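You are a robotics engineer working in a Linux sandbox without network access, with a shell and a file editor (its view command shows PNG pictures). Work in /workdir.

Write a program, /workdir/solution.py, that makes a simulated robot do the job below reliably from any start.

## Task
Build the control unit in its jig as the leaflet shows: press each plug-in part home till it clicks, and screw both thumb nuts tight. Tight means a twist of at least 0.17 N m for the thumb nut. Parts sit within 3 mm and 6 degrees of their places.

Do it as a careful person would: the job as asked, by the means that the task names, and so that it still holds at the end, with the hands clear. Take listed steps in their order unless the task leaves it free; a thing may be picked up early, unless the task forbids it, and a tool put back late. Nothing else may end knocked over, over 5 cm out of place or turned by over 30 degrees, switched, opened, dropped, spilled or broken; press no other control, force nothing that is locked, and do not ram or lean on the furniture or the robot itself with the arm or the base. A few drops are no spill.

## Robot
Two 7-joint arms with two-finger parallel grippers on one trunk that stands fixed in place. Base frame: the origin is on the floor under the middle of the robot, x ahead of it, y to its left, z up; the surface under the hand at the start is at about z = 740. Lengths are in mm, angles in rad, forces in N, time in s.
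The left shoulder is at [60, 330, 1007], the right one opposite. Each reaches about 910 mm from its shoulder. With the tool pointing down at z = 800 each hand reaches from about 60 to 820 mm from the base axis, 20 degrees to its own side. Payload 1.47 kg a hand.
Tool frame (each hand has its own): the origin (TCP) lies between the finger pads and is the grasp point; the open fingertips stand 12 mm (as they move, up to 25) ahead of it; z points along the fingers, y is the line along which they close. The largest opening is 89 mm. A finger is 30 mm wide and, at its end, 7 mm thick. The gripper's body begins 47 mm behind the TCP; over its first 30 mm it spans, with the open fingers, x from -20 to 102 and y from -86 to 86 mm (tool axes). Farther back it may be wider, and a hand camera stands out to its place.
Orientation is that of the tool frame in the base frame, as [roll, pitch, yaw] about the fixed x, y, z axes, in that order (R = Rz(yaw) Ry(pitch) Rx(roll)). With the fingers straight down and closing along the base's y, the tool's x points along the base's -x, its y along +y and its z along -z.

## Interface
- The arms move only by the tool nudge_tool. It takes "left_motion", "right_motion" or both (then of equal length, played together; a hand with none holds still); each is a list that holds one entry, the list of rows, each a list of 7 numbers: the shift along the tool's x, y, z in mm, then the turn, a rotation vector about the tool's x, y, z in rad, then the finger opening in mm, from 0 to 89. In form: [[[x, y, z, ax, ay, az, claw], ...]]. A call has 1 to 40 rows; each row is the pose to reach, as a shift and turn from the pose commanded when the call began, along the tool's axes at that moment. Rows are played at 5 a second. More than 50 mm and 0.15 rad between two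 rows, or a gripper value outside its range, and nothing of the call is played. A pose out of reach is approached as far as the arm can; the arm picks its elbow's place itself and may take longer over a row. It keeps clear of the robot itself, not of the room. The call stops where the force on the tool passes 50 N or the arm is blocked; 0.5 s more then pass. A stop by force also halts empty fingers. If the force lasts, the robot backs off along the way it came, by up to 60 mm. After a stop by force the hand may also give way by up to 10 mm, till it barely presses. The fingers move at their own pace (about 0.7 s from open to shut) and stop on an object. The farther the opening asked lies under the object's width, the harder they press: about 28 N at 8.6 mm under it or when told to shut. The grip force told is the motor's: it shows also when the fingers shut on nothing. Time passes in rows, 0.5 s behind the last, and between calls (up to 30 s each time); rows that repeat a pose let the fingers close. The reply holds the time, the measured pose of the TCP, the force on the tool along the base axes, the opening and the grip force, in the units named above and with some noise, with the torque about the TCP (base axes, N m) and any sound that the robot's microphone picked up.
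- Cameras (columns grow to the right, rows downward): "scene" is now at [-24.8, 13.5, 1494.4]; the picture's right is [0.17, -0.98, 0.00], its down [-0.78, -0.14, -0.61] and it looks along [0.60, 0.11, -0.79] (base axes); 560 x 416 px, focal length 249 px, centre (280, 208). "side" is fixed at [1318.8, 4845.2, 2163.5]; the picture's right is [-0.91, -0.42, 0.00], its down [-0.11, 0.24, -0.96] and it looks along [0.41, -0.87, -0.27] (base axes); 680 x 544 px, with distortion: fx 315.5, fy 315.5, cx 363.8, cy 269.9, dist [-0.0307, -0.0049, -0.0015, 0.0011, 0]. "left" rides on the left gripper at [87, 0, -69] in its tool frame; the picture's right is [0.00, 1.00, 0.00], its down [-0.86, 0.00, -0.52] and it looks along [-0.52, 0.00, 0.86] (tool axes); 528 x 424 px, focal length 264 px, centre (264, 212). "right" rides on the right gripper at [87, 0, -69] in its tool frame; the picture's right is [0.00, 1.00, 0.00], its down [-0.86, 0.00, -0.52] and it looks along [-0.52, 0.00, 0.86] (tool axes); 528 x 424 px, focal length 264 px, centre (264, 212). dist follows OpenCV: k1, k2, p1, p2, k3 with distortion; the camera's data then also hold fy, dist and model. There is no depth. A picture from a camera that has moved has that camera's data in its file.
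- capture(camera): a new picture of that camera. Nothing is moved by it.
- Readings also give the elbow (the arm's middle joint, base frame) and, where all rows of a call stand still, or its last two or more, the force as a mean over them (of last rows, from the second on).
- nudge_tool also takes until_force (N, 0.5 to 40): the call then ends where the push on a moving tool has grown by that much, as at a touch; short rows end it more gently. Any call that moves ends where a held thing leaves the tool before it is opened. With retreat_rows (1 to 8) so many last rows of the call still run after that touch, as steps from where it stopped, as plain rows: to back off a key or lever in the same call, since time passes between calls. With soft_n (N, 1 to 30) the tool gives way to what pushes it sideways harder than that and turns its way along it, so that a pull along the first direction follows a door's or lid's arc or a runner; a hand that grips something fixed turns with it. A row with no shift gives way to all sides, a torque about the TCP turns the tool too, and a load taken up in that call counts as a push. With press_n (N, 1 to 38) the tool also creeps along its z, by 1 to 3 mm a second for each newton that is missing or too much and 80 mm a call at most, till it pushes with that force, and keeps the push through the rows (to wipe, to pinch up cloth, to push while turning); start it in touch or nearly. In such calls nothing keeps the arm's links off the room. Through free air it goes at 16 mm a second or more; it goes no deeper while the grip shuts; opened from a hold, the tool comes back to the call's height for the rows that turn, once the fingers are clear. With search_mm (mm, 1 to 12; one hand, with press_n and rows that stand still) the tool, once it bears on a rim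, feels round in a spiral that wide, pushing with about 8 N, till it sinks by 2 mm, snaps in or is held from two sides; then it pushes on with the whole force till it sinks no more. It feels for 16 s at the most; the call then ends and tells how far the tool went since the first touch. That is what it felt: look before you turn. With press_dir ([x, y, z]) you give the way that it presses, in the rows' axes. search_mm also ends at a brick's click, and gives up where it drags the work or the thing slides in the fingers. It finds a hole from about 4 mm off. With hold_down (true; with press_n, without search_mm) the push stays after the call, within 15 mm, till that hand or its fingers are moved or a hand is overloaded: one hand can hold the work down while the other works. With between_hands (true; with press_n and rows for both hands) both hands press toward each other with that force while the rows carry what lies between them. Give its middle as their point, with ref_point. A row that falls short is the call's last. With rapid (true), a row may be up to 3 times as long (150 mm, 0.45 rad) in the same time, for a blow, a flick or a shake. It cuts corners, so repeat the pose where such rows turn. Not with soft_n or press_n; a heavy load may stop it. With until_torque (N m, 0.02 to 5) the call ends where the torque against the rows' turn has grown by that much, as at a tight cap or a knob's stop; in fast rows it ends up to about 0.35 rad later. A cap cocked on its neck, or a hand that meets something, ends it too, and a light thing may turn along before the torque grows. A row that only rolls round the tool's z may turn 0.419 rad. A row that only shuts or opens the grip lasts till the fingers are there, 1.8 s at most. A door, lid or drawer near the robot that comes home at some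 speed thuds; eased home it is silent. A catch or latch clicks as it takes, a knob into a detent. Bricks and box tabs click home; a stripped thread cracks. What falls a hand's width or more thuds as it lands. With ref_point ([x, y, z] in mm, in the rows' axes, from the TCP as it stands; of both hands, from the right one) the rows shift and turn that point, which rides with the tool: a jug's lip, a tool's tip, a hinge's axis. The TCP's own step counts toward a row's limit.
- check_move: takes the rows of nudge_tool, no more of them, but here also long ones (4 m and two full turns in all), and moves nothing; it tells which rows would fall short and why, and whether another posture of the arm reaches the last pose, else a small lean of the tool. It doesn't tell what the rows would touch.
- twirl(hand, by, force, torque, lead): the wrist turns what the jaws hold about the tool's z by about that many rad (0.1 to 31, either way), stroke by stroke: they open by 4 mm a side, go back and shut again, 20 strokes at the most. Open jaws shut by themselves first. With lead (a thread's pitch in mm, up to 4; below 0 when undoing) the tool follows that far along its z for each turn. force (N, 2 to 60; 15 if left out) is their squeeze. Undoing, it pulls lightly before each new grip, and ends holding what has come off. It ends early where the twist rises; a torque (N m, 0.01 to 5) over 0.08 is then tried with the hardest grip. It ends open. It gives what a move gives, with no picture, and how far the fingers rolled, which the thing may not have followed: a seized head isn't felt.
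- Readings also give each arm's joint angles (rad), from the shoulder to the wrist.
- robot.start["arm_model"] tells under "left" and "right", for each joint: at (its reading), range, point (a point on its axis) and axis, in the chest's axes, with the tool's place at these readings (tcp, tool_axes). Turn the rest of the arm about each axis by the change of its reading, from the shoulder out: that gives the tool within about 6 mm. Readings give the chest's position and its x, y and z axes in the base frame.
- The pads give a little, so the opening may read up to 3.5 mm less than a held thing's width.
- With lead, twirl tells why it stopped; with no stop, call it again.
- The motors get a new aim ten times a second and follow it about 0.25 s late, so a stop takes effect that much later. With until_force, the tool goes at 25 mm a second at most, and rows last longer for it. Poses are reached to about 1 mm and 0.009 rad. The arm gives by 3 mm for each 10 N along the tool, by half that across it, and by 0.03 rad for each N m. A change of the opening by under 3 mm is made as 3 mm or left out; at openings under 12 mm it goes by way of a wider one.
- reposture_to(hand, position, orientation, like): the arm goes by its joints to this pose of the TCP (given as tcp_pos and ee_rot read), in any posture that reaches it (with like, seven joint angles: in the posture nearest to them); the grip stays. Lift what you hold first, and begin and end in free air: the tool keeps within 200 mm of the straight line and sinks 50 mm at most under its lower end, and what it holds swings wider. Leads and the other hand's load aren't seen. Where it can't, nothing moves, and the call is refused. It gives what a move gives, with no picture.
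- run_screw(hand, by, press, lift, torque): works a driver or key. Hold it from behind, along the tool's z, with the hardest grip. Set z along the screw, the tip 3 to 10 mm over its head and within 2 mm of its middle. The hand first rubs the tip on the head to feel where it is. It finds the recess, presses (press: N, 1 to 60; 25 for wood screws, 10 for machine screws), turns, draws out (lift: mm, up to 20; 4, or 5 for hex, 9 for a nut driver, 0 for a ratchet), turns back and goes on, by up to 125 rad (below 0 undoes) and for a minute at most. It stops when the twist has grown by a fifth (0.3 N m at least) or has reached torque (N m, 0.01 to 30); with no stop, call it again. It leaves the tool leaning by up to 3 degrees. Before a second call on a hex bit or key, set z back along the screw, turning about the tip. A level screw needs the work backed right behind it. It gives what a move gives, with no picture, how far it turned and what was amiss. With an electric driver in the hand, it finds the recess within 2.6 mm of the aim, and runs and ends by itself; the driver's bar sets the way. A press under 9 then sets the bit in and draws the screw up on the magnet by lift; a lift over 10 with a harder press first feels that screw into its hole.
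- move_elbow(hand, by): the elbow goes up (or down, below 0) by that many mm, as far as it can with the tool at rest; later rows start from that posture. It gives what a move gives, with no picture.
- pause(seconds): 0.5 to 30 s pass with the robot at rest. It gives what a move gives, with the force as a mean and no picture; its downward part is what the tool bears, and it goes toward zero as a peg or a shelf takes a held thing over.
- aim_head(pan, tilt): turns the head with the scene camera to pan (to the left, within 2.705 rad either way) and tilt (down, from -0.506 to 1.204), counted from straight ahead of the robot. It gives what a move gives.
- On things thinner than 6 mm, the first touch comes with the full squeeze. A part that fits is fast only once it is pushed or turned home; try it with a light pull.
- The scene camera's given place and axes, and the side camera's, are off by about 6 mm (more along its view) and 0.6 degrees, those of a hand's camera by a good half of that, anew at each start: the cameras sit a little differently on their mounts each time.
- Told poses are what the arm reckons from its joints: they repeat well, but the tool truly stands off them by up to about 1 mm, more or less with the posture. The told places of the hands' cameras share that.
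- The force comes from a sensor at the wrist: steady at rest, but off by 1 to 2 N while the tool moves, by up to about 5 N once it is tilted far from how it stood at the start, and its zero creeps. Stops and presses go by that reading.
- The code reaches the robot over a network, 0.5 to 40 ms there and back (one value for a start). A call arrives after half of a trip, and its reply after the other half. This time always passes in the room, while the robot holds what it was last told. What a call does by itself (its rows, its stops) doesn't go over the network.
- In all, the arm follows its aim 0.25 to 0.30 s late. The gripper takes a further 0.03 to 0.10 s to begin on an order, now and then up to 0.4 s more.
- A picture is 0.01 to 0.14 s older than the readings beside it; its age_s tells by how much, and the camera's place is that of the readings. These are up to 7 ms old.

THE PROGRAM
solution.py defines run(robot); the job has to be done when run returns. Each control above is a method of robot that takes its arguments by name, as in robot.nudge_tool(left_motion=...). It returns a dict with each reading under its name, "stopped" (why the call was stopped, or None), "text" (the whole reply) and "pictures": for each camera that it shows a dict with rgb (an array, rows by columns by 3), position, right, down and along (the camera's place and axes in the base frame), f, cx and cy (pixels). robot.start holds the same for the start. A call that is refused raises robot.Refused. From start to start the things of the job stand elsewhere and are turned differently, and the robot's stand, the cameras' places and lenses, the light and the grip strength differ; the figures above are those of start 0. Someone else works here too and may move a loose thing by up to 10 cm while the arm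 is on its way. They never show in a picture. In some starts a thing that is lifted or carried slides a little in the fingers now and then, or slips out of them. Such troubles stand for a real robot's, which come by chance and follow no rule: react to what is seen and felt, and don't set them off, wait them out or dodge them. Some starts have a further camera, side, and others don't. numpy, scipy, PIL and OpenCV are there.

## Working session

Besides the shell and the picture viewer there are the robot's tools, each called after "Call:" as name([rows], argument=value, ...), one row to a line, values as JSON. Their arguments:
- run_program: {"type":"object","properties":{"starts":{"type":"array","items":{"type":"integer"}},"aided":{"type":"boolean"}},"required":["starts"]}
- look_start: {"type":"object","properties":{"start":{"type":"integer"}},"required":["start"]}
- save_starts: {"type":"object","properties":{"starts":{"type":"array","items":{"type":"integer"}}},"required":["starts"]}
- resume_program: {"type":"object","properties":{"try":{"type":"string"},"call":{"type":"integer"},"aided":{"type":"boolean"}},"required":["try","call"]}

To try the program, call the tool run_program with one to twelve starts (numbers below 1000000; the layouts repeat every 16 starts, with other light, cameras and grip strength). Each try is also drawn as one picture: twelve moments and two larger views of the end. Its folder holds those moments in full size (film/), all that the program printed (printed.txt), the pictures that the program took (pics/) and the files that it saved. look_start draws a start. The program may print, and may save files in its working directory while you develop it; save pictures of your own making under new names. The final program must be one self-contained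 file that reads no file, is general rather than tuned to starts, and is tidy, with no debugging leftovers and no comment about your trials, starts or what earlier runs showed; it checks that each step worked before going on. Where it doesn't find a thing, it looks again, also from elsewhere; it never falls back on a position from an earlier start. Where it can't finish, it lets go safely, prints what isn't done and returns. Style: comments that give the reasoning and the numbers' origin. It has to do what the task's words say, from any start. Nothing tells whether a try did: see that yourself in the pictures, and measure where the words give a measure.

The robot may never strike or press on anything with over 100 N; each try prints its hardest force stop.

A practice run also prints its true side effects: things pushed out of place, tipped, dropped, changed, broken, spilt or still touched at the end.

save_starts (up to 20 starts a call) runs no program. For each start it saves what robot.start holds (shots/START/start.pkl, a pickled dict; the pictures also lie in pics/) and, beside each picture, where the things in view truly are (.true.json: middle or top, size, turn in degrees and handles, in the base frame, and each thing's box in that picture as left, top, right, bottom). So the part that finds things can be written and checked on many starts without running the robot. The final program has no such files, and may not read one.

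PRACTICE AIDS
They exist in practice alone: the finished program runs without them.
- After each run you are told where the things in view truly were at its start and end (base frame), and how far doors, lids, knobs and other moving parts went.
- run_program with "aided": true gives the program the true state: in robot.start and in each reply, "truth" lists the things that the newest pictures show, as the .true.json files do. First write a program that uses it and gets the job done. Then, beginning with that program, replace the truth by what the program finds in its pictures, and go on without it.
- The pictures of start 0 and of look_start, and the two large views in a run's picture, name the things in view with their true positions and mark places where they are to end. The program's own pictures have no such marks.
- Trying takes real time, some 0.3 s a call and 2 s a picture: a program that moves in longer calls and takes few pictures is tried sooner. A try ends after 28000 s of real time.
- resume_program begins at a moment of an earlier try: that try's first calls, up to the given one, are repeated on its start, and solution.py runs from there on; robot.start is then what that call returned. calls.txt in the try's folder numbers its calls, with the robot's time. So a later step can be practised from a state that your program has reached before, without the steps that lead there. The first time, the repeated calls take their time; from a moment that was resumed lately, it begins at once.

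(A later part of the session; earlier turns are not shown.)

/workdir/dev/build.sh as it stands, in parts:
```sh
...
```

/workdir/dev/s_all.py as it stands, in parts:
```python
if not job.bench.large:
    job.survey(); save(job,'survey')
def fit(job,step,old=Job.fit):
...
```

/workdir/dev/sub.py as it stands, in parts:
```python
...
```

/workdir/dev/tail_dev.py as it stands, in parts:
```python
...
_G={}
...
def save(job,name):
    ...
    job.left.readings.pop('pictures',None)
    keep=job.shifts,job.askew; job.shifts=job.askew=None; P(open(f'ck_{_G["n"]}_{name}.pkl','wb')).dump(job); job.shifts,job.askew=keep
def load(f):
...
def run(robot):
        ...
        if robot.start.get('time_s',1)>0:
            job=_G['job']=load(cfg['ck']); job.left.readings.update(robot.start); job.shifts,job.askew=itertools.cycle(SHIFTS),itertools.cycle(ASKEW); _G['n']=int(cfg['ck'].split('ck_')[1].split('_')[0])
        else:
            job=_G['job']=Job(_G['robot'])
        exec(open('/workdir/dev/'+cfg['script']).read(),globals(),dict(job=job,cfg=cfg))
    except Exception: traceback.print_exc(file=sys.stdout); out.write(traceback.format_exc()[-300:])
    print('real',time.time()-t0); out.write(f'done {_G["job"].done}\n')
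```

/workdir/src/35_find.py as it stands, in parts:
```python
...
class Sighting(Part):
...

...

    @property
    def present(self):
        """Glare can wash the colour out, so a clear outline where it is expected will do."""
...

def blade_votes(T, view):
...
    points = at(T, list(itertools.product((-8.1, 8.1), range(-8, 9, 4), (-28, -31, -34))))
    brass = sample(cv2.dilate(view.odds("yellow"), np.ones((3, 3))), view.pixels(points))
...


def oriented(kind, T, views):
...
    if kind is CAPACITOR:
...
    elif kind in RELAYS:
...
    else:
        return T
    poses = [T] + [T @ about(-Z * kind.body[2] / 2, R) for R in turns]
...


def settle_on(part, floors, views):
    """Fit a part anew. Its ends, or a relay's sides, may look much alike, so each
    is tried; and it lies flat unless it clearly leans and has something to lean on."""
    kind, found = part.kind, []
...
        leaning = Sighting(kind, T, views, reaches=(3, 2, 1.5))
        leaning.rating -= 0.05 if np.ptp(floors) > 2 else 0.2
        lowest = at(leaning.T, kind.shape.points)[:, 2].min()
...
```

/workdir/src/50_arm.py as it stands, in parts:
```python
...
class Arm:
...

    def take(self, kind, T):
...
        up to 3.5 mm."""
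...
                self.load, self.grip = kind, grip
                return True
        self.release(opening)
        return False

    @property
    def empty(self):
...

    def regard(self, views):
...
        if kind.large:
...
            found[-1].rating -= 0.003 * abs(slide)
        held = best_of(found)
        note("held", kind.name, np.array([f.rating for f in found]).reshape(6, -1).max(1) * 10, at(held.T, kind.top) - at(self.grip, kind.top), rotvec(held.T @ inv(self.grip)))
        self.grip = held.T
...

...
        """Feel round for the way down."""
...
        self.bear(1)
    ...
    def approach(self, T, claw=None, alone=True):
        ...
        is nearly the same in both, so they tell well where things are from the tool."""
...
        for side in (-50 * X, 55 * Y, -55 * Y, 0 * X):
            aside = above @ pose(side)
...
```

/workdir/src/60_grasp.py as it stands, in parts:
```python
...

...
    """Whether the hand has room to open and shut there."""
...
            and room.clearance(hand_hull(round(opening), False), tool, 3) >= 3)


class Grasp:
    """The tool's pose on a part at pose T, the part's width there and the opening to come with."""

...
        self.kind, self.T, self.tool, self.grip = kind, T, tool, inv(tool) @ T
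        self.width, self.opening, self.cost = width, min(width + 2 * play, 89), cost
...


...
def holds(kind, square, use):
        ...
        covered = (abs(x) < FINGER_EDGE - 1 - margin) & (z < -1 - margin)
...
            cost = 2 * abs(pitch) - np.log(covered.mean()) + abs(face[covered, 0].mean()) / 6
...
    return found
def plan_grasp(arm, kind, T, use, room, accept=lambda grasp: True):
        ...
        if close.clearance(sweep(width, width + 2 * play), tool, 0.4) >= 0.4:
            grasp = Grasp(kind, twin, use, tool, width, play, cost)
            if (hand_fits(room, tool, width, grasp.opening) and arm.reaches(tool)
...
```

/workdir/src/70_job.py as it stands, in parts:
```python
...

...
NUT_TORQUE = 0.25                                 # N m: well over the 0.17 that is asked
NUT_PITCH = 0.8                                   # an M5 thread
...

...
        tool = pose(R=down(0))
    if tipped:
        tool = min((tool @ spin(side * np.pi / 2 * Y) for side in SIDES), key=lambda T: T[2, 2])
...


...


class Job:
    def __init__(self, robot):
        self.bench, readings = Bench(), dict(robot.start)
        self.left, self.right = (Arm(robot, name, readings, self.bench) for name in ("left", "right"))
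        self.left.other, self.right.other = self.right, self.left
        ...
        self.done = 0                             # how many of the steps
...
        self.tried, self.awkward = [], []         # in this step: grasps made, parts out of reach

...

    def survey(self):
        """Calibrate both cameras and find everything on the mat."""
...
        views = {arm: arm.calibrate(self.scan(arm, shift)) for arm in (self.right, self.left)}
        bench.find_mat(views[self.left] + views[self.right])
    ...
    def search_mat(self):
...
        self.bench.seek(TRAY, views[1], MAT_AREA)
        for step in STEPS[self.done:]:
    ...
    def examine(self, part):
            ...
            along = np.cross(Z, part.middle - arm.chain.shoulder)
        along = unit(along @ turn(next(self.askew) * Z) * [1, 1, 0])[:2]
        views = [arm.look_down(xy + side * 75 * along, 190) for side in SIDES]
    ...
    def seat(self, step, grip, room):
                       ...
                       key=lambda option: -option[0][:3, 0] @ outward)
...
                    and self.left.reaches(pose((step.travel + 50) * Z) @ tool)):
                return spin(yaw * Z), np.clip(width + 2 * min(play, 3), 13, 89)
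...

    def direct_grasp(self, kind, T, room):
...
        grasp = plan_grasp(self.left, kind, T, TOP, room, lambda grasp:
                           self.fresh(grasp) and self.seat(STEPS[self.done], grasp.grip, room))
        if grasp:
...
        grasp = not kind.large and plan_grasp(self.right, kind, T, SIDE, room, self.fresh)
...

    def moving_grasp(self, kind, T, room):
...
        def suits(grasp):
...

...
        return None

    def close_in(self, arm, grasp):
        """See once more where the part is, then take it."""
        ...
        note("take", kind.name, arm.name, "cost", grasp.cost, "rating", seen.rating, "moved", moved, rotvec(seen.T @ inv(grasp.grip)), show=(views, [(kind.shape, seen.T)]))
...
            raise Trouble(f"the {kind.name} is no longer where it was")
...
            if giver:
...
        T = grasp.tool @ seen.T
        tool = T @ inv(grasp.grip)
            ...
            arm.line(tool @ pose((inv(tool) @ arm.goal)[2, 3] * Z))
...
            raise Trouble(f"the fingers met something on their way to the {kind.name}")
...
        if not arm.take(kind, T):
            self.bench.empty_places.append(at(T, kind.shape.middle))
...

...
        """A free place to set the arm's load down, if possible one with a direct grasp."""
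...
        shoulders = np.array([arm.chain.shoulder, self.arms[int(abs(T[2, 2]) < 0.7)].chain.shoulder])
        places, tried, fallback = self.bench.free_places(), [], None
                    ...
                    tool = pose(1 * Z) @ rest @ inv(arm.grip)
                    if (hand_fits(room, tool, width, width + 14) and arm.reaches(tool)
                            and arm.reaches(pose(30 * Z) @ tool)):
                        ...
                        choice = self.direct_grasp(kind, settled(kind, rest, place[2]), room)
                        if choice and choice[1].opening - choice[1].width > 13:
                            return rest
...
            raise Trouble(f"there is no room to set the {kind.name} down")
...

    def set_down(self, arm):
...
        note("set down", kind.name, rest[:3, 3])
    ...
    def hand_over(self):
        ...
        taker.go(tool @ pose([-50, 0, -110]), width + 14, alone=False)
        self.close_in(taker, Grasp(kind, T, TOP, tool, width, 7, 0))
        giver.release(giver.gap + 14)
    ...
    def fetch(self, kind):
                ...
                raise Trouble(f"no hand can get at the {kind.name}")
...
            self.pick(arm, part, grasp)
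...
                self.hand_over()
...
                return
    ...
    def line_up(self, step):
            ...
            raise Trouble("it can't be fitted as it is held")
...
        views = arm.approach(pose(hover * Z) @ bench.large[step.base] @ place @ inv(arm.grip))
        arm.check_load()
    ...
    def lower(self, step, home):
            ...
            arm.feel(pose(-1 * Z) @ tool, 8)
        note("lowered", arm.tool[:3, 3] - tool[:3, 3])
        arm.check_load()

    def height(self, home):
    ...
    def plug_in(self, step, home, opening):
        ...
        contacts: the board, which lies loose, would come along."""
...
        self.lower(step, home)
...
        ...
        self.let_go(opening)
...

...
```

```bash
cd /workdir/dev; python - <<'EOF'
from sub import *
f='/workdir/src/35_find.py'
cut(f,'def blade_votes','        leaning.rating -=','''def blade_votes(T, view):
    """The share of the blades that shows as brass, for a relay at pose T."""
    points = at(T, list(itertools.product((-8.1, 8.1), range(-8, 9, 4), (-28, -31, -34))))
    brass = sample(cv2.dilate(view.odds("yellow"), np.ones((3, 3))), view.pixels(points))
    return np.mean(np.maximum(brass, 0) * view.behind([(RELAY_BODY, T)]).sees(points))


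def oriented(kind, T, views):
    """A capacitor's or a relay's body has much the same outline whichever end is its top.
    Of those poses, the one that its disc or its blades speak for; in doubt, T itself."""
    if kind is CAPACITOR:
        votes, turns, doubt = disc_votes, [OVERTURNED], 0.02
    elif kind in RELAYS:
        votes, turns, doubt = blade_votes, [R for R in SQUARE if R[2, 2] < 0.5], 0.3
    else:
        return T
    poses = [T] + [T @ about(-Z * kind.body[2] / 2, R) for R in turns]
    return max(poses, key=lambda other: sum(votes(other, view) for view in views) + doubt * (other is T))


def settle_on(part, floors, views):
    """Fit a part anew. Its ends, or a relay's sides, may look much alike, so each
    is tried; and it lies flat unless it clearly leans and has something to lean on."""
    kind, found = part.kind, []
    first = oriented(kind, part.T, views)
    for swap in [0 * X] + [np.pi * X] * (not kind.two_way) + [np.pi / 2 * Z] * (kind in RELAYS):
        T = oriented(kind, first @ about(-Z * kind.body[2] / 2, turn(swap)), views)
        leaning = Sighting(kind, T, views, reaches=(3, 2, 1.5))
''')
f='/workdir/src/60_grasp.py'
cut(f,'def hand_fits','class Grasp','''def hand_fits(room, tool, width, opening, margin=0.4):
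    """Whether the hand has room to open and shut there."""
    return (room.clearance(sweep(width, opening), tool, margin) >= margin
            and room.clearance(hand_hull(round(opening), False), tool, 3) >= 3)


''')
sub(f,'''        if covered.mean() >= 0.09:
            cost = 2 * abs(pitch) - np.log(covered.mean()) + abs(face[covered, 0].mean()) / 6
            found.append((cost + abs(shift) / 20 + risk, pitch, tips))''','''        overlap = -z[covered].min(initial=0)
        if covered.mean() >= 0.09 and overlap > 1.6:
            cost = 2 * abs(pitch) - np.log(covered.mean()) + abs(face[covered, 0].mean()) / 6
            found.append((cost + abs(shift) / 20 + max(risk, 3 * (3 - overlap)), pitch, tips))''')
sub(f,'''        self.width, self.opening, self.cost = width, min(width + 2 * play, 89), cost
''','''        self.width, self.opening, self.cost = width, min(width + 2 * play, 89), cost
        self.use = use
''')
sub(f,'def __init__(self, kind, T, tool, width, play, cost):','def __init__(self, kind, T, use, tool, width, play, cost):')
sub(f,'Grasp(kind, twin, tool, width, play, cost)','Grasp(kind, twin, use, tool, width, play, cost)')

f='/workdir/src/50_arm.py'
cut(f,'    def take(self','    @property\n    def empty','''    def take(self, kind, T):
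        """Shut the fingers on a part at pose T; returns whether they hold it, squared up or
        as it lay. They press hardest from 8.6 mm under its width on, and the pads give by
        up to 3.5 mm."""
        opening, grips = self.claw, (squared(kind, inv(self.tool) @ T), inv(self.tool) @ T)
        self.play([self.goal], kind.width(grips[0]) - 10)
        for grip in grips:
            if -3.6 < self.gap - kind.width(grip) < 1.5:
                self.load, self.grip = kind, grip
                return True
        self.release(opening)
        return False

''')
cut(f,'    def regard(self','        held = best_of(found)','''    def regard(self, views):
        """See how the load lies in the fingers now; the last view counts double, as it may
        have slid just before. One camera can't tell a slide along its line of sight, so a
        slide is taken to go mostly along the fingers, as weight and pushes do. A large
        part also pivots between the pads."""
        kind, found = self.load, []
        views = [view.moved(self.mount @ inv(view.T)) for view in views + views[-1:]]
        slack, reaches, pitches = (0.3, 0.03, 1, 0.001, 0.03, 0.001), (4, 2, 1.5), [0]
        if kind.large:
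            slack, reaches, pitches = (2, 0.3, 2, 0.02, 0.05, 0.02), (9, 6, 4, 2, 1.5), [0, 0.12, -0.12]
            views = views[-1:]
        for slide, pitch in itertools.product((0, 3, -3, 6, -6, 9), pitches):
            grip = pose(slide * Z) @ about(tip(self.gap) * Z, turn(pitch * Y)) @ self.grip
            found.append(Sighting(kind, grip, views, slack, reaches, creases=True))
            found[-1].rating -= 0.003 * abs(slide)
''')
sub(f,'np.array([f.rating for f in found]) * 10','np.array([f.rating for f in found]).reshape(6, -1).max(1) * 10')
sub(f,'''    def search(self):
        """Feel round for the way down."""
        self.bear(9, search_mm=3)''','''    def search(self, radius):
        """Feel round for the way down."""
        self.bear(9, search_mm=radius)''')
sub(f,'        above = T @ pose(-35 * Z)\n','        above = pose(35 * Z) @ T if self.load else T @ pose(-35 * Z)\n')

f='/workdir/src/70_job.py'
sub(f,'''

class Job:
''','''

def laid_down(kind, tool, grip, tipped):
    """The pose at the origin in which to let go of a part that the tool holds: flat, after a
    quarter turn if it is to be tipped, and as low as the fingers allow."""
    if abs(grip[2, :3]).max() > 0.98:             # held square: the hand can point straight down
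        tool = pose(R=down(0))
    if tipped:
        tool = min((tool @ spin(side * np.pi / 2 * Y) for side in SIDES), key=lambda T: T[2, 2])
    T, width = settled(kind, tool @ grip, 0), kind.width(grip)
    lowest = at(T @ inv(grip), sweep(width, width + 14).points)[:, 2].min()
    return pose(-at(T, kind.shape.middle) * [1, 1, 0] + max(-lowest, 0) * Z) @ T


def can_tip(grasp):
    """To tip a part by a quarter turn, the hand has to lean about half of that the other
    way first, so that it ends clear of the table."""
    grip = squared(grasp.kind, grasp.grip)
    tool = pose(1 * Z) @ laid_down(grasp.kind, grasp.tool, grip, True) @ inv(grip)
    width, bare = grasp.kind.width(grip), Room(np.zeros((0, 3)), 0)
    return (not must_tip(grasp.kind, tool @ grip) and tool[2, 2] < -0.45
            and hand_fits(bare, tool, width, width + 14))


class Job:
''')
sub(f,'''        self.searches = 0                         # how often the mat was gone over again
''','''        self.shifts, self.askew = itertools.cycle(SHIFTS), itertools.cycle(ASKEW)
''')
sub(f,'''SHIFTS = (0, -30, 30, -15, 15)                    # of the viewpoints, from one scan to the next
''','''# Viewpoints change from one look to the next, so that glare or a blind spot doesn't recur.
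SHIFTS = (0, -30, 30, -15, 15)                    # of a scan of the mat
ASKEW = (0.5, -0.5, 0.8, -0.3, 0.3, -0.8)         # rad, of two close views from a part's axis
''')
sub(f,'''    def survey(self, shift):
        """Calibrate both cameras and find everything on the mat."""
        bench = self.bench
''','''    def survey(self):
        """Calibrate both cameras and find everything on the mat."""
        bench, shift = self.bench, next(self.shifts)
''')
sub(f,'''        """Look over all of the mat again, each time from other places."""
        self.searches += 1
        views = [self.scan(arm, SHIFTS[self.searches % len(SHIFTS)]) for arm in self.arms]
''','''        """Look over all of the mat again."""
        shift = next(self.shifts)
        views = [self.scan(arm, shift) for arm in self.arms]
''')
sub(f,'turn(0.4 * (self.searches % 3) * Z)','turn(next(self.askew) * Z)')
sub(f,'''        for shift in SHIFTS:
            try:
                self.survey(shift)''','''        for _ in SHIFTS:
            try:
                self.survey()''')
sub(f,'''        for play, (tool, yaw) in itertools.product((7, 4, 2), tools):
            if (hand_fits(room, tool, width, min(width + 2 * play, 89)) and self.left.reaches(tool)
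''','''        for margin, play, (tool, yaw) in itertools.product((3.5, 2, 0.4), (4, 2), tools):
            if (hand_fits(room, tool, width, min(width + 2 * play, 89), margin) and self.left.reaches(tool)
''')
cut(f,'    def direct_grasp','    def close_in','''    def direct_grasp(self, kind, T, room):
        """An arm and a grasp that lead to the part's place without setting it down."""
        grasp = plan_grasp(self.left, kind, T, TOP, room, lambda grasp:
                           self.fresh(grasp) and self.seat(STEPS[self.done], grasp.grip, room))
        if grasp:
            return self.left, grasp
        grasp = not kind.large and plan_grasp(self.right, kind, T, SIDE, room, self.fresh)
        return (self.right, grasp) if grasp else None

    def moving_grasp(self, kind, T, room):
        """An arm and a grasp to move the part with."""
        def suits(grasp):
            return self.fresh(grasp) and (not must_tip(kind, T) or can_tip(grasp))

        for accept in (suits, self.fresh):        # where it can't be tipped, it is only moved
            choices = [(arm, plan_grasp(arm, kind, T, ANY, room, accept)) for arm in self.arms]
            if any(grasp for _, grasp in choices):
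                return min(choices, key=lambda choice: choice[1].cost if choice[1] else np.inf)
        return None

''')
cut(f,'        if seen.rating < 0.25 or norm','        T = grasp.tool @ seen.T','''        if not seen.present or norm(moved) > 6:
            raise Trouble(f"the {kind.name} is no longer where it was")
        truly = oriented(kind, seen.T, views)
        if truly is not seen.T:
            if giver:
                giver.grip = giver.grip @ inv(seen.T) @ truly
            raise Trouble(f"the {kind.name} is another way round than it seemed")
''')
sub(f,'''        if arm.feel(tool) > 1.5:
            raise Trouble(f"the fingers met something on their way to the {kind.name}")
''','''        # Heights are seen to 2 mm only, so beside a thin part the fingers feel for the floor.
        extra = 3 if grasp.use != TOP and kind.body.min() < 13 else 0
        short = arm.feel(tool @ pose(extra * Z), 4 if extra else 6, 4 + extra)
        note("felt", short, extra, at(arm.tool, sweep(grasp.width, grasp.opening).points)[:, 2].min() - 740)
        if short > 1.5 + extra:
            raise Trouble(f"the fingers met something on their way to the {kind.name}")
        growth = tip(grasp.width) - tip(grasp.opening)
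        if short and growth > 1:                  # they reach farther as they shut
            arm.back_off(growth)
''')
cut(f,'    def resting_place','        shoulders = np.array','''    def resting_place(self, arm, tipped):
        """A free place to set the arm's load down, if possible one with a direct grasp."""
        kind, room, width = arm.load, self.bench.room(), arm.load.width(arm.grip)
        T = laid_down(kind, arm.tool, arm.grip, tipped)
''')
sub(f,'hand_fits(room, tool, round(arm.gap), round(arm.gap) + 14) and','hand_fits(room, tool, width, width + 14) and')
sub(f,'choice[2].opening - choice[2].width > 13','choice[1].opening - choice[1].width > 13')
sub(f,'''        if fallback is None:
            raise Trouble(f"there is no room to set the {kind.name} down")
        return fallback
''','''        if fallback is None and not tipped:
            raise Trouble(f"there is no room to set the {kind.name} down")
        return self.resting_place(arm, False) if fallback is None else fallback
''')
sub(f,'kind, rest = arm.load, self.resting_place(arm)','kind, rest = arm.load, self.resting_place(arm, must_tip(arm.load, arm.tool @ arm.grip))')
sub(f,'Grasp(kind, T, tool, width, 7, 0)','Grasp(kind, T, TOP, tool, width, 7, 0)')
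sub(f,'''            arm, use, grasp = choice
            self.pick(arm, part, grasp)
            if use == SIDE:
                self.hand_over()
            if use != ANY:''','''            arm, grasp = choice
            self.pick(arm, part, grasp)
            if grasp.use == SIDE:
                self.hand_over()
            if grasp.use != ANY:''')
sub(f,'''        place = step.place @ seat[0]
        views = arm.approach(pose((step.travel + 12) * Z) @ bench''','''        place, hover = step.place @ seat[0], step.travel + (25 if step.kind.large else 12)
        views = arm.approach(pose(hover * Z) @ bench''')
sub(f,'''        note("lowered", arm.tool[:3, 3] - tool[:3, 3])
''','''        note("lowered", arm.tool[:3, 3] - tool[:3, 3])
        arm.check_load()
''')
cut(f,'        arm, clicks = self.left, self.left.clicks','    def lay_in','''        arm, kind, clicks = self.left, step.kind, self.left.clicks
        self.lower(step, home)
        # Only a link slides freely nearly all the way; the others meet their contacts at once.
        if self.height(home) > step.travel - (3 if kind is LINK else 0.5):
            arm.search(2)
        if kind is not LINK and arm.clicks == clicks and self.height(home) < 1:
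            if kind is CAPACITOR:                 # it goes in freely when it is upside down
                arm.grip = reversed_ends(kind, arm.grip)
            raise Trouble("no contact took it")
        clicked = arm.clicks > clicks or arm.press()
        note("pressed", self.height(home), clicked)
        self.let_go(opening)
        if not clicked:
            touch = pose(home[:3, 3] + tip(0) * Z, arm.goal)
            arm.line(pose((step.travel + 5) * Z) @ touch, speed=40, claw=0)
            clicked = arm.feel(pose(-2 * Z) @ touch, 5, 12) > 0 and arm.press()
            self.let_go(opening)
        return clicked

''')
sub(f,'self.left.search()','self.left.search(3)'); sub(f,'            arm.search()\n','            arm.search(3)\n')
sub(f,'(seen.rating < 0.15 or','(not seen.present or')
sub(f,'for attempt in range(8):','for attempt in range(14):')
sub('/workdir/dev/s_all.py','job.survey(0)','job.survey()')
sub('/workdir/dev/tail_dev.py',"    P(open(f'ck_{_G[\"n\"]}_{name}.pkl','wb')).dump(job)","    keep=job.shifts,job.askew; job.shifts=job.askew=None; P(open(f'ck_{_G[\"n\"]}_{name}.pkl','wb')).dump(job); job.shifts,job.askew=keep")
sub('/workdir/dev/tail_dev.py',"job.left.readings.update(robot.start);","job.left.readings.update(robot.start); job.shifts,job.askew=itertools.cycle(SHIFTS),itertools.cycle(ASKEW);")
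EOF
cd ..; dev/build.sh dev
cd dev; cat > t7.py <<'EOF'
from ck import *
for s,n,kind,cost,T,views in takes('01[467]*','relay|capac'):
    if oriented(kind,T,views) is not T: print('FLIP',s,n,kind.name,cost)
    if kind is CAPACITOR: print(f'{s}:{n}:{cost:.0f}:{sum(disc_votes(T,v) for v in views):.2f}',end=' ')
EOF
python t7.py
```

```text
39:102:4:1.34 39:114:0:1.52 46:98:1:0.00 46:119:4:0.92 46:131:0:1.54 39:98:2:0.10 39:119:5:1.12 39:131:4:1.35 39:143:0:1.53 48:231:2:0.00 48:252:4:0.90 48:275:1:0.34 48:295:4:1.38 48:307:0:1.52 48:343:8:0.66 48:355:0:1.52 49:191:4:1.31 49:203:0:1.50 49:241:2:0.00 49:262:4:0.54 49:274:0:1.50 FLIP 50 175 capacitor 4.19
50:175:4:-0.26 50:188:1:0.00 50:209:4:0.89 50:221:0:1.54 50:272:4:1.32 50:284:0:1.54 FLIP 50 500 black relay 2.55
FLIP 50 546 black relay 2.18
FLIP 50 563 black relay 2.41
FLIP 50 589 black relay 3.83
51:172:2:0.00 51:192:4:0.97 51:204:0:1.53 51:238:4:1.36 51:250:0:1.54 52:211:2:0.00 52:230:4:0.89 52:242:0:1.53 52:279:4:1.85 52:292:0:1.53 53:229:4:1.34 53:241:0:1.54 53:277:2:1.47 FLIP 53 300 capacitor 4.44
53:300:4:-0.68 FLIP 53 312 capacitor 0.0
53:312:0:-2.38 53:331:4:1.34 53:343:0:1.54 54:342:2:0.00 54:365:4:1.32 54:377:0:1.53 54:459:4:0.97 54:471:0:1.52 55:197:4:1.35 55:213:4:1.35 55:225:0:1.55 55:260:2:0.09 55:281:4:1.34 55:293:0:1.55 
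```

```bash
cd /workdir; for d in runs/017_start*; do echo $d $(stat -c %y $d/ck_*survey* | cut -c12-19) $(stat -c %y $d/log.txt | cut -c12-19) $(tail -1 $d/log.txt); done
```

```text
runs/017_start48 15:32:39 15:55:15 real 1510.7654995918274
runs/017_start49 15:33:06 16:18:15 real 2869.6990489959717
runs/017_start50 15:32:51 15:49:55 real 1192.4409520626068
runs/017_start51 15:32:36 16:22:51 real 3170.5785176754
runs/017_start52 15:33:09 15:47:27 real 1020.0505971908569
runs/017_start53 15:33:11 16:01:56 real 1886.9241907596588
runs/017_start54 15:33:03 16:35:31 real 3906.0397946834564
runs/017_start55 15:32:44 16:19:21 real 2958.4839289188385
```

```bash
cd /workdir; cat > dev/s_drag.py <<'EOF'
def main(job):
    job.survey(); bench=job.bench
    for force,kind in [(4,k) for k in FUSES+[MODULE,LINK,COPPER,NUT,BLACK_RELAY,CAPACITOR]]+[(8,k) for k in FUSES+[MODULE,LINK]]+[(2,k) for k in FUSES[1:]]:
        try:
            part=job.locate(kind); bench.forget(part); room=bench.room(); bench.remember(part)
            arm=min(job.arms,key=lambda a:abs(norm(part.middle-a.chain.shoulder)-520))
            top=at(part.T,kind.shape.points)[:,2].max(); yaw=heading(part.middle-arm.chain.shoulder)
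            tool=pose([*part.middle[:2],top+tip(0)],down(yaw))
            def free(a): return min(room.clearance(kind.shape,pose(towards(a)*d+2*Z)@part.T,2) for d in range(5,46,5))
            a=max(np.arange(12)*np.pi/6+yaw+np.pi,key=lambda a:round(free(a),1))
            arm.go(pose(12*Z)@tool,0); short=arm.feel(pose(-3*Z)@tool,3,8)
            end=pose(30*towards(a))@arm.goal@spin(0.5*Z)
            r=arm.play([arm.goal]*4+way(arm.goal,end,12),press_n=force); arm.aim=arm.told; F=arm.reading('contact_force')
            arm.bear(1); arm.back_off(30)
            part.middle=part.middle+15*towards(a); again=job.examine(part)
            d=again.middle-part.middle+15*towards(a)
            note('DRAG',kind.name,force,'z',part.middle[2],'short',short,'F',F,r['stopped'],'along',d@towards(a),'across',d@towards(a+np.pi/2),'turn',rotvec(again.T@inv(part.T)))
        except Exception as e: print('ERR',kind.name,e)
main(job)
EOF
python - <<'EOF'
import sys; sys.path.insert(0,'/workdir/dev')
from sub import *
sub('/workdir/dev/tail_dev.py',"'/workdir/dev/'+cfg['script']","'/workdir/dev/'+cfg.get('scripts',{}).get(os.getcwd().split('start')[-1].split('_')[0],cfg['script'])")
sub('/workdir/dev/tail_dev.py',"traceback.format_exc()[-300:]","traceback.format_exc()[-90:]")
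EOF
echo '{"script":"s_all.py","until":20,"scripts":{"65":"s_drag.py"}}' > dev/cfg.json; dev/build.sh dev
```

```text
(no output)
```

Call:
run_program(starts=[56,57,58,59,60,61,62,63,64,65,66,69], aided=true)

```text
start 56: the program ran to its end; ended at 1861 s after 1076 calls; force stops 0; side effects: none; picture: runs/018_start56/film.png
truly, at the start (base frame, mm): copper block middle [339.0, 12.0, 744.0], turned -13.0 degrees; power board middle [444.0, 589.0, 752.0], turned 87.0 degrees; unit cover middle [692.0, 586.0, 769.0], turned -73.0 degrees; white spacer middle [681.0, -105.0, 761.0], turned -142.0 degrees; white spacer middle [521.0, 104.0, 761.0], turned -61.0 degrees; black relay middle [667.0, 2.0, 754.0], turned 2.0 degrees; orange relay middle [578.0, -231.0, 754.0], turned 40.0 degrees; black relay middle [751.0, -128.0, 754.0], turned -38.0 degrees; black relay middle [363.0, 84.0, 754.0], turned 135.0 degrees; yellow fuse middle [693.0, 173.0, 742.0], turned -62.0 degrees; red fuse middle [694.0, 224.0, 742.0], turned -95.0 degrees; green fuse middle [650.0, 141.0, 742.0], turned 84.0 degrees; blue fuse middle [682.0, -44.0, 742.0], turned 1.0 degrees; bus link middle [362.0, 211.0, 746.0], turned 33.0 degrees; bus link middle [673.0, 272.0, 746.0], turned -148.0 degrees; logic module middle [575.0, -142.0, 750.0], turned -67.0 degrees
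truly, at the end (base frame, mm): power board middle [510.0, 249.0, 772.0], turned -90.0 degrees; unit cover middle [510.0, 250.0, 795.0], turned -90.0 degrees; thumb nut middle [515.0, 166.0, 813.0], turned 18.0 degrees; thumb nut middle [515.0, 334.0, 813.0], turned -104.0 degrees; unit case middle [504.0, 250.0, 781.0], turned -90.0 degrees
done 20

start 57: the program ran to its end; ended at 1909 s after 1107 calls; force stops 0; side effects: none; picture: runs/018_start57/film.png
truly, at the start (base frame, mm): copper block middle [758.0, 153.0, 744.0], turned -8.0 degrees; power board middle [514.0, 487.0, 752.0], turned -120.0 degrees; unit cover middle [775.0, 470.0, 769.0], turned 11.0 degrees; white spacer middle [395.0, -101.0, 761.0], turned 11.0 degrees; white spacer middle [400.0, 83.0, 761.0], turned 64.0 degrees; black relay middle [636.0, -76.0, 760.0], turned 0.0 degrees; orange relay middle [501.0, -170.0, 760.0], turned 156.0 degrees; black relay middle [625.0, -298.0, 754.0], turned 102.0 degrees; black relay middle [496.0, -287.0, 754.0], turned 116.0 degrees; yellow fuse middle [431.0, -61.0, 748.0], turned -178.0 degrees; red fuse middle [673.0, -11.0, 747.0], turned 0.0 degrees; green fuse middle [417.0, 224.0, 742.0], turned -14.0 degrees; blue fuse middle [502.0, -25.0, 748.0], turned -169.0 degrees; bus link middle [687.0, -67.0, 748.0], turned -44.0 degrees; bus link middle [717.0, -119.0, 746.0], turned -94.0 degrees; logic module middle [757.0, -39.0, 744.0], turned 60.0 degrees
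truly, at the end (base frame, mm): power board middle [561.0, 199.0, 772.0], turned -90.0 degrees; unit cover middle [561.0, 199.0, 795.0], turned -90.0 degrees; thumb nut middle [565.0, 116.0, 813.0], turned -58.0 degrees; thumb nut middle [565.0, 284.0, 813.0], turned -37.0 degrees
done 20

start 58: the program ran to its end; ended at 3001 s after 1695 calls; force stops 0; side effects: cu nut1 is still touched; picture: runs/018_start58/film.png
truly, at the start (base frame, mm): copper block middle [688.0, -246.0, 750.0], turned -90.0 degrees; power board middle [545.0, 405.0, 752.0], turned -92.0 degrees; unit cover middle [762.0, 492.0, 769.0], turned 146.0 degrees; white spacer middle [535.0, -358.0, 761.0], turned 139.0 degrees; white spacer middle [493.0, -144.0, 767.0], turned -99.0 degrees; black relay middle [767.0, -289.0, 754.0], turned -133.0 degrees; orange relay middle [742.0, -121.0, 756.0], turned 0.0 degrees; black relay middle [657.0, -318.0, 754.0], turned -111.0 degrees; black relay middle [632.0, 3.0, 754.0], turned 113.0 degrees; yellow fuse middle [442.0, -313.0, 742.0], turned -93.0 degrees; red fuse middle [753.0, -229.0, 742.0], turned 157.0 degrees; green fuse middle [529.0, -72.0, 748.0], turned -51.0 degrees; blue fuse middle [465.0, 48.0, 742.0], turned -135.0 degrees; bus link middle [785.0, 110.0, 746.0], turned -106.0 degrees; bus link middle [564.0, -171.0, 752.0], turned 68.0 degrees; logic module middle [492.0, -16.0, 749.0], turned 43.0 degrees
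truly, at the end (base frame, mm): unit cover middle [610.0, 151.0, 795.0], turned -89.0 degrees; thumb nut middle [615.0, 235.0, 814.0], turned 43.0 degrees; thumb nut middle [615.0, 239.0, 828.0], turned 45.0 degrees; unit case middle [605.0, 150.0, 781.0], turned -90.0 degrees; leaflet middle [947.0, 43.0, 873.0], turned -93.0 degrees; unit parts holder middle [601.0, -151.0, 748.0], turned -90.0 degrees
step.kind.name} couldn't be fitted")
<run_path>.Trouble: the thumb nut couldn't be fitted
done 18

start 59: the program ran to its end; ended at 2653 s after 1704 calls; force stops 1, the hardest at 52 N; side effects: none; picture: runs/018_start59/film.png
truly, at the start (base frame, mm): copper block middle [735.0, -71.0, 744.0], turned 80.0 degrees; power board middle [417.0, 456.0, 752.0], turned -91.0 degrees; unit cover middle [629.0, 563.0, 769.0], turned 73.0 degrees; white spacer middle [451.0, -120.0, 767.0], turned -41.0 degrees; white spacer middle [704.0, -265.0, 761.0], turned 81.0 degrees; black relay middle [536.0, 46.0, 756.0], turned 117.0 degrees; orange relay middle [686.0, 92.0, 754.0], turned -147.0 degrees; black relay middle [633.0, 275.0, 754.0], turned -24.0 degrees; black relay middle [401.0, -13.0, 760.0], turned 168.0 degrees; yellow fuse middle [353.0, 135.0, 742.0], turned -1.0 degrees; red fuse middle [345.0, 306.0, 742.0], turned -168.0 degrees; green fuse middle [345.0, 79.0, 742.0], turned -158.0 degrees; blue fuse middle [622.0, -305.0, 742.0], turned 25.0 degrees; bus link middle [619.0, 62.0, 746.0], turned -10.0 degrees; bus link middle [536.0, -238.0, 750.0], turned -90.0 degrees; logic module middle [757.0, -183.0, 744.0], turned -76.0 degrees
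truly, at the end (base frame, mm): power board middle [510.0, 199.0, 772.0], turned -90.0 degrees; unit cover middle [630.0, 563.0, 769.0], turned 73.0 degrees; black relay middle [558.0, 176.0, 780.0], turned -90.0 degrees; orange relay middle [559.0, 222.0, 780.0], turned -90.0 degrees; black relay middle [559.0, 130.0, 780.0], turned -89.0 degrees; black relay middle [558.0, 268.0, 780.0], turned -90.0 degrees; logic module middle [512.0, 152.0, 780.0], turned 90.0 degrees; thumb nut middle [342.0, -199.0, 747.0], turned 97.0 degrees; blue capacitor middle [512.0, 227.0, 778.0], turned -165.0 degrees; thumb nut middle [384.0, -122.0, 753.0], turned 167.0 degrees; unit case middle [504.0, 200.0, 781.0], turned -90.0 degrees; leaflet middle [863.0, 197.0, 873.0], turned -98.0 degrees
, 3]
            ~~~~~~~~~~~^^^^^^^
KeyError: <<run_path>.Shape object at 0x7f13c2224050>
done 17

start 60: the program ran to its end; ended at 1309 s after 892 calls; force stops 0; side effects: cu holder is still touched; picture: runs/018_start60/film.png
truly, at the start (base frame, mm): copper block middle [514.0, -209.0, 744.0], turned 37.0 degrees; power board middle [476.0, 617.0, 752.0], turned -80.0 degrees; unit cover middle [686.0, 677.0, 769.0], turned 180.0 degrees; white spacer middle [773.0, 32.0, 761.0], turned -105.0 degrees; white spacer middle [620.0, -216.0, 761.0], turned -66.0 degrees; black relay middle [528.0, 7.0, 760.0], turned 46.0 degrees; orange relay middle [737.0, -139.0, 754.0], turned -84.0 degrees; black relay middle [514.0, -75.0, 760.0], turned -75.0 degrees; black relay middle [444.0, -157.0, 754.0], turned 9.0 degrees; yellow fuse middle [660.0, 59.0, 748.0], turned -86.0 degrees; red fuse middle [445.0, -39.0, 748.0], turned -77.0 degrees; green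 fuse middle [771.0, -22.0, 742.0], turned -93.0 degrees; blue fuse middle [502.0, 81.0, 748.0], turned -26.0 degrees; bus link middle [541.0, -129.0, 752.0], turned -98.0 degrees; bus link middle [418.0, 228.0, 746.0], turned 68.0 degrees; logic module middle [722.0, 63.0, 744.0], turned 39.0 degrees
truly, at the end (base frame, mm): power board middle [560.0, 299.0, 772.0], turned -89.0 degrees; unit cover middle [686.0, 677.0, 769.0], turned 180.0 degrees; white spacer middle [773.0, 32.0, 761.0], turned -105.0 degrees; white spacer middle [620.0, -216.0, 761.0], turned -66.0 degrees; black relay middle [607.0, 368.0, 780.0], turned -90.0 degrees; orange relay middle [608.0, 322.0, 780.0], turned -89.0 degrees; black relay middle [609.0, 230.0, 781.0], turned -90.0 degrees; black relay middle [609.0, 276.0, 780.0], turned -89.0 degrees; blue fuse middle [508.0, 83.0, 748.0], turned -152.0 degrees; bus link middle [540.0, -125.0, 752.0], turned 2.0 degrees; bus link middle [418.0, 228.0, 746.0], turned 68.0 degrees; logic module middle [563.0, 252.0, 780.0], turned -89.0 degrees; blue capacitor middle [562.0, 326.0, 778.0], turned 165.0 degrees; thumb nut middle [734.0, 197.0, 747.0], turned -7.0 degrees; blue capacitor middle [562.0, 355.0, 778.0], turned -15.0 degrees; unit parts holder middle [551.0, 3.0, 748.0], turned -91.0 degrees
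step.kind.name} couldn't be fitted")
<run_path>.Trouble: the blue fuse couldn't be fitted
done 12

start 61: the program ran to its end; ended at 2058 s after 1184 calls; force stops 0; side effects: none; picture: runs/018_start61/film.png
truly, at the start (base frame, mm): copper block middle [586.0, -154.0, 750.0], turned 82.0 degrees; power board middle [464.0, 514.0, 752.0], turned -115.0 degrees; unit cover middle [742.0, 492.0, 769.0], turned 6.0 degrees; white spacer middle [654.0, 112.0, 761.0], turned 91.0 degrees; white spacer middle [355.0, 247.0, 761.0], turned 119.0 degrees; black relay middle [522.0, 20.0, 760.0], turned 79.0 degrees; orange relay middle [745.0, -178.0, 754.0], turned 30.0 degrees; black relay middle [624.0, -55.0, 759.0], turned 0.0 degrees; black relay middle [370.0, 65.0, 754.0], turned -62.0 degrees; yellow fuse middle [681.0, -223.0, 742.0], turned -126.0 degrees; red fuse middle [698.0, 115.0, 742.0], turned 92.0 degrees; green fuse middle [336.0, 311.0, 742.0], turned 129.0 degrees; blue fuse middle [653.0, 154.0, 742.0], turned -164.0 degrees; bus link middle [425.0, -315.0, 746.0], turned 39.0 degrees; bus link middle [661.0, -157.0, 746.0], turned -103.0 degrees; logic module middle [477.0, -85.0, 750.0], turned -127.0 degrees
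truly, at the end (base frame, mm): unit cover middle [510.0, 199.0, 795.0], turned -90.0 degrees; thumb nut middle [515.0, 284.0, 813.0], turned 52.0 degrees; thumb nut middle [515.0, 116.0, 813.0], turned -153.0 degrees; unit case middle [504.0, 200.0, 781.0], turned -90.0 degrees
done 20

start 62: the program ran to its end; ended at 2060 s after 1215 calls; force stops 0; side effects: none; picture: runs/018_start62/film.png
truly, at the start (base frame, mm): copper block middle [514.0, -179.0, 744.0], turned -3.0 degrees; power board middle [460.0, 576.0, 752.0], turned -17.0 degrees; unit cover middle [735.0, 604.0, 769.0], turned -136.0 degrees; white spacer middle [683.0, 155.0, 761.0], turned 149.0 degrees; white spacer middle [670.0, 65.0, 761.0], turned 166.0 degrees; black relay middle [475.0, 20.0, 760.0], turned 69.0 degrees; orange relay middle [384.0, 88.0, 760.0], turned 165.0 degrees; black relay middle [655.0, 334.0, 754.0], turned 104.0 degrees; black relay middle [703.0, -107.0, 754.0], turned 104.0 degrees; yellow fuse middle [628.0, -91.0, 745.0], turned 0.0 degrees; red fuse middle [655.0, 262.0, 742.0], turned -80.0 degrees; green fuse middle [642.0, 216.0, 742.0], turned 162.0 degrees; blue fuse middle [363.0, 146.0, 742.0], turned -57.0 degrees; bus link middle [575.0, 0.0, 752.0], turned -179.0 degrees; bus link middle [594.0, -206.0, 746.0], turned -44.0 degrees; logic module middle [432.0, -39.0, 750.0], turned -160.0 degrees
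truly, at the end (base frame, mm): copper block middle [510.0, 300.0, 756.0], turned -90.0 degrees; power board middle [510.0, 299.0, 772.0], turned -90.0 degrees; unit cover middle [510.0, 299.0, 795.0], turned -90.0 degrees; black relay middle [558.0, 276.0, 780.0], turned -90.0 degrees; orange relay middle [558.0, 322.0, 780.0], turned -90.0 degrees; black relay middle [558.0, 230.0, 780.0], turned 90.0 degrees; black relay middle [558.0, 368.0, 780.0], turned -90.0 degrees; logic module middle [512.0, 253.0, 780.0], turned 90.0 degrees; thumb nut middle [515.0, 216.0, 813.0], turned 59.0 degrees; blue capacitor middle [512.0, 327.0, 778.0], turned -180.0 degrees; thumb nut middle [515.0, 384.0, 813.0], turned 115.0 degrees; unit case middle [504.0, 300.0, 781.0], turned -90.0 degrees
done 20

start 63: the program ran to its end; ended at 2128 s after 1222 calls; force stops 0; side effects: none; picture: runs/018_start63/film.png
truly, at the start (base frame, mm): copper block middle [514.0, -205.0, 744.0], turned -55.0 degrees; power board middle [464.0, 554.0, 752.0], turned -80.0 degrees; unit cover middle [711.0, 662.0, 769.0], turned 124.0 degrees; white spacer middle [398.0, 50.0, 761.0], turned 128.0 degrees; white spacer middle [588.0, 124.0, 767.0], turned 2.0 degrees; black relay middle [416.0, 306.0, 754.0], turned -21.0 degrees; orange relay middle [685.0, 27.0, 754.0], turned -41.0 degrees; black relay middle [793.0, -25.0, 754.0], turned -132.0 degrees; black relay middle [394.0, -21.0, 754.0], turned -95.0 degrees; yellow fuse middle [650.0, -38.0, 748.0], turned -176.0 degrees; red fuse middle [714.0, 173.0, 742.0], turned -106.0 degrees; green fuse middle [504.0, 125.0, 748.0], turned 74.0 degrees; blue fuse middle [778.0, 32.0, 742.0], turned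 163.0 degrees; bus link middle [726.0, 367.0, 746.0], turned 134.0 degrees; bus link middle [780.0, 197.0, 746.0], turned -27.0 degrees; logic module middle [694.0, -182.0, 744.0], turned 69.0 degrees
truly, at the end (base frame, mm): unit cover middle [560.0, 299.0, 795.0], turned -90.0 degrees; thumb nut middle [565.0, 384.0, 813.0], turned -8.0 degrees; thumb nut middle [565.0, 216.0, 813.0], turned -10.0 degrees; unit case middle [555.0, 300.0, 781.0], turned -90.0 degrees
done 20

start 64: the program ran to its end; ended at 1700 s after 1177 calls; force stops 0; side effects: none; picture: runs/018_start64/film.png
truly, at the start (base frame, mm): copper block middle [724.0, 120.0, 744.0], turned -114.0 degrees; power board middle [527.0, 569.0, 752.0], turned -99.0 degrees; unit cover middle [747.0, 615.0, 769.0], turned -73.0 degrees; white spacer middle [453.0, -157.0, 746.0], turned 174.0 degrees; white spacer middle [738.0, 170.0, 761.0], turned 84.0 degrees; black relay middle [412.0, 326.0, 754.0], turned 117.0 degrees; orange relay middle [703.0, -208.0, 754.0], turned 108.0 degrees; black relay middle [676.0, -38.0, 759.0], turned 0.0 degrees; black relay middle [569.0, -142.0, 758.0], turned -84.0 degrees; yellow fuse middle [442.0, 111.0, 748.0], turned -170.0 degrees; red fuse middle [515.0, 15.0, 748.0], turned -168.0 degrees; green fuse middle [668.0, 286.0, 746.0], turned 0.0 degrees; blue fuse middle [386.0, -21.0, 742.0], turned -173.0 degrees; bus link middle [468.0, -192.0, 746.0], turned 100.0 degrees; bus link middle [711.0, 235.0, 746.0], turned -138.0 degrees; logic module middle [402.0, 28.0, 744.0], turned 112.0 degrees
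truly, at the end (base frame, mm): power board middle [559.0, 299.0, 772.0], turned -90.0 degrees; unit cover middle [559.0, 300.0, 795.0], turned -90.0 degrees; thumb nut middle [377.0, 124.0, 747.0], turned 126.0 degrees; thumb nut middle [427.0, 181.0, 747.0], turned 66.0 degrees; unit case middle [554.0, 299.0, 781.0], turned -90.0 degrees; unit parts holder middle [551.0, -1.0, 748.0], turned -90.0 degrees; leaflet middle [868.0, 178.0, 873.0], turned -92.0 degrees
solution.py:190: RuntimeWarning: invalid value encountered in sqrt
  return np.sqrt(55 ** 2 - (gap / 2 - 9) ** 2) - 29.8
, line 284, in scipy.spatial._qhull._Qhull.__init__
ValueError: Points cannot contain NaN
done 17

start 65: the program ran to its end; ended at 1127 s after 644 calls; force stops 0; side effects: cu fuse1 on the floor; cu fuse2 on the floor; cu fuse3 on the floor; picture: runs/018_start65/film.png
truly, at the start (base frame, mm): copper block middle [737.0, -53.0, 747.0], turned 150.0 degrees; power board middle [571.0, 632.0, 752.0], turned -175.0 degrees; unit cover middle [811.0, 587.0, 769.0], turned 57.0 degrees; white spacer middle [484.0, 256.0, 761.0], turned -18.0 degrees; white spacer middle [740.0, 195.0, 761.0], turned 68.0 degrees; black relay middle [436.0, 206.0, 754.0], turned -57.0 degrees; orange relay middle [484.0, 70.0, 760.0], turned 159.0 degrees; black relay middle [643.0, -195.0, 754.0], turned -68.0 degrees; black relay middle [656.0, -112.0, 760.0], turned -120.0 degrees; yellow fuse middle [819.0, -31.0, 742.0], turned 63.0 degrees; red fuse middle [475.0, 152.0, 742.0], turned -110.0 degrees; green fuse middle [469.0, 113.0, 742.0], turned -5.0 degrees; blue fuse middle [448.0, -88.0, 742.0], turned 50.0 degrees; bus link middle [475.0, 325.0, 746.0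], turned -73.0 degrees; bus link middle [770.0, 327.0, 746.0], turned -24.0 degrees; logic module middle [467.0, 0.0, 749.0], turned -41.0 degrees
truly, at the end (base frame, mm): copper block middle [738.0, -53.0, 747.0], turned 150.0 degrees; power board middle [571.0, 632.0, 752.0], turned -175.0 degrees; unit cover middle [811.0, 587.0, 769.0], turned 57.0 degrees; white spacer middle [484.0, 256.0, 761.0], turned -18.0 degrees; white spacer middle [740.0, 195.0, 761.0], turned 68.0 degrees; black relay middle [436.0, 206.0, 754.0], turned -57.0 degrees; orange relay middle [484.0, 70.0, 760.0], turned 159.0 degrees; black relay middle [643.0, -195.0, 754.0], turned -68.0 degrees; black relay middle [670.0, -101.0, 760.0], turned 7.0 degrees; yellow fuse middle [819.0, -31.0, 742.0], turned 63.0 degrees; bus link middle [414.0, 325.0, 746.0], turned -173.0 degrees; bus link middle [770.0, 327.0, 746.0], turned -24.0 degrees; logic module middle [466.0, 1.0, 748.0], turned -45.0 degrees; blue capacitor middle [524.0, -174.0, 755.0], turned -57.0 degrees; thumb nut middle [766.0, 130.0, 747.0], turned 82.0 degrees; blue capacitor middle [537.0, -34.0, 755.0], turned -33.0 degrees
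done 0

start 66: the simulator could not run this start; take another

start 69: the program ran to its end; ended at 2024 s after 1170 calls; force stops 0; side effects: none; picture: runs/018_start69/film.png
truly, at the start (base frame, mm): copper block middle [470.0, -140.0, 748.0], turned 84.0 degrees; power board middle [565.0, 540.0, 752.0], turned -78.0 degrees; unit cover middle [779.0, 522.0, 769.0], turned -4.0 degrees; white spacer middle [766.0, 95.0, 761.0], turned 12.0 degrees; white spacer middle [448.0, 150.0, 761.0], turned 5.0 degrees; black relay middle [732.0, 206.0, 754.0], turned -163.0 degrees; orange relay middle [576.0, -188.0, 758.0], turned -96.0 degrees; black relay middle [532.0, -190.0, 758.0], turned -92.0 degrees; black relay middle [740.0, -229.0, 754.0], turned 163.0 degrees; yellow fuse middle [811.0, -132.0, 742.0], turned -123.0 degrees; red fuse middle [444.0, 68.0, 742.0], turned 23.0 degrees; green fuse middle [804.0, -6.0, 742.0], turned -55.0 degrees; blue fuse middle [557.0, 94.0, 742.0], turned 39.0 degrees; bus link middle [829.0, -66.0, 746.0], turned -120.0 degrees; bus link middle [468.0, -234.0, 746.0], turned -154.0 degrees; logic module middle [450.0, 227.0, 744.0], turned 152.0 degrees
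truly, at the end (base frame, mm): unit cover middle [611.0, 249.0, 795.0], turned -90.0 degrees; thumb nut middle [615.0, 165.0, 813.0], turned -31.0 degrees; thumb nut middle [615.0, 333.0, 813.0], turned -99.0 degrees
done 20
```

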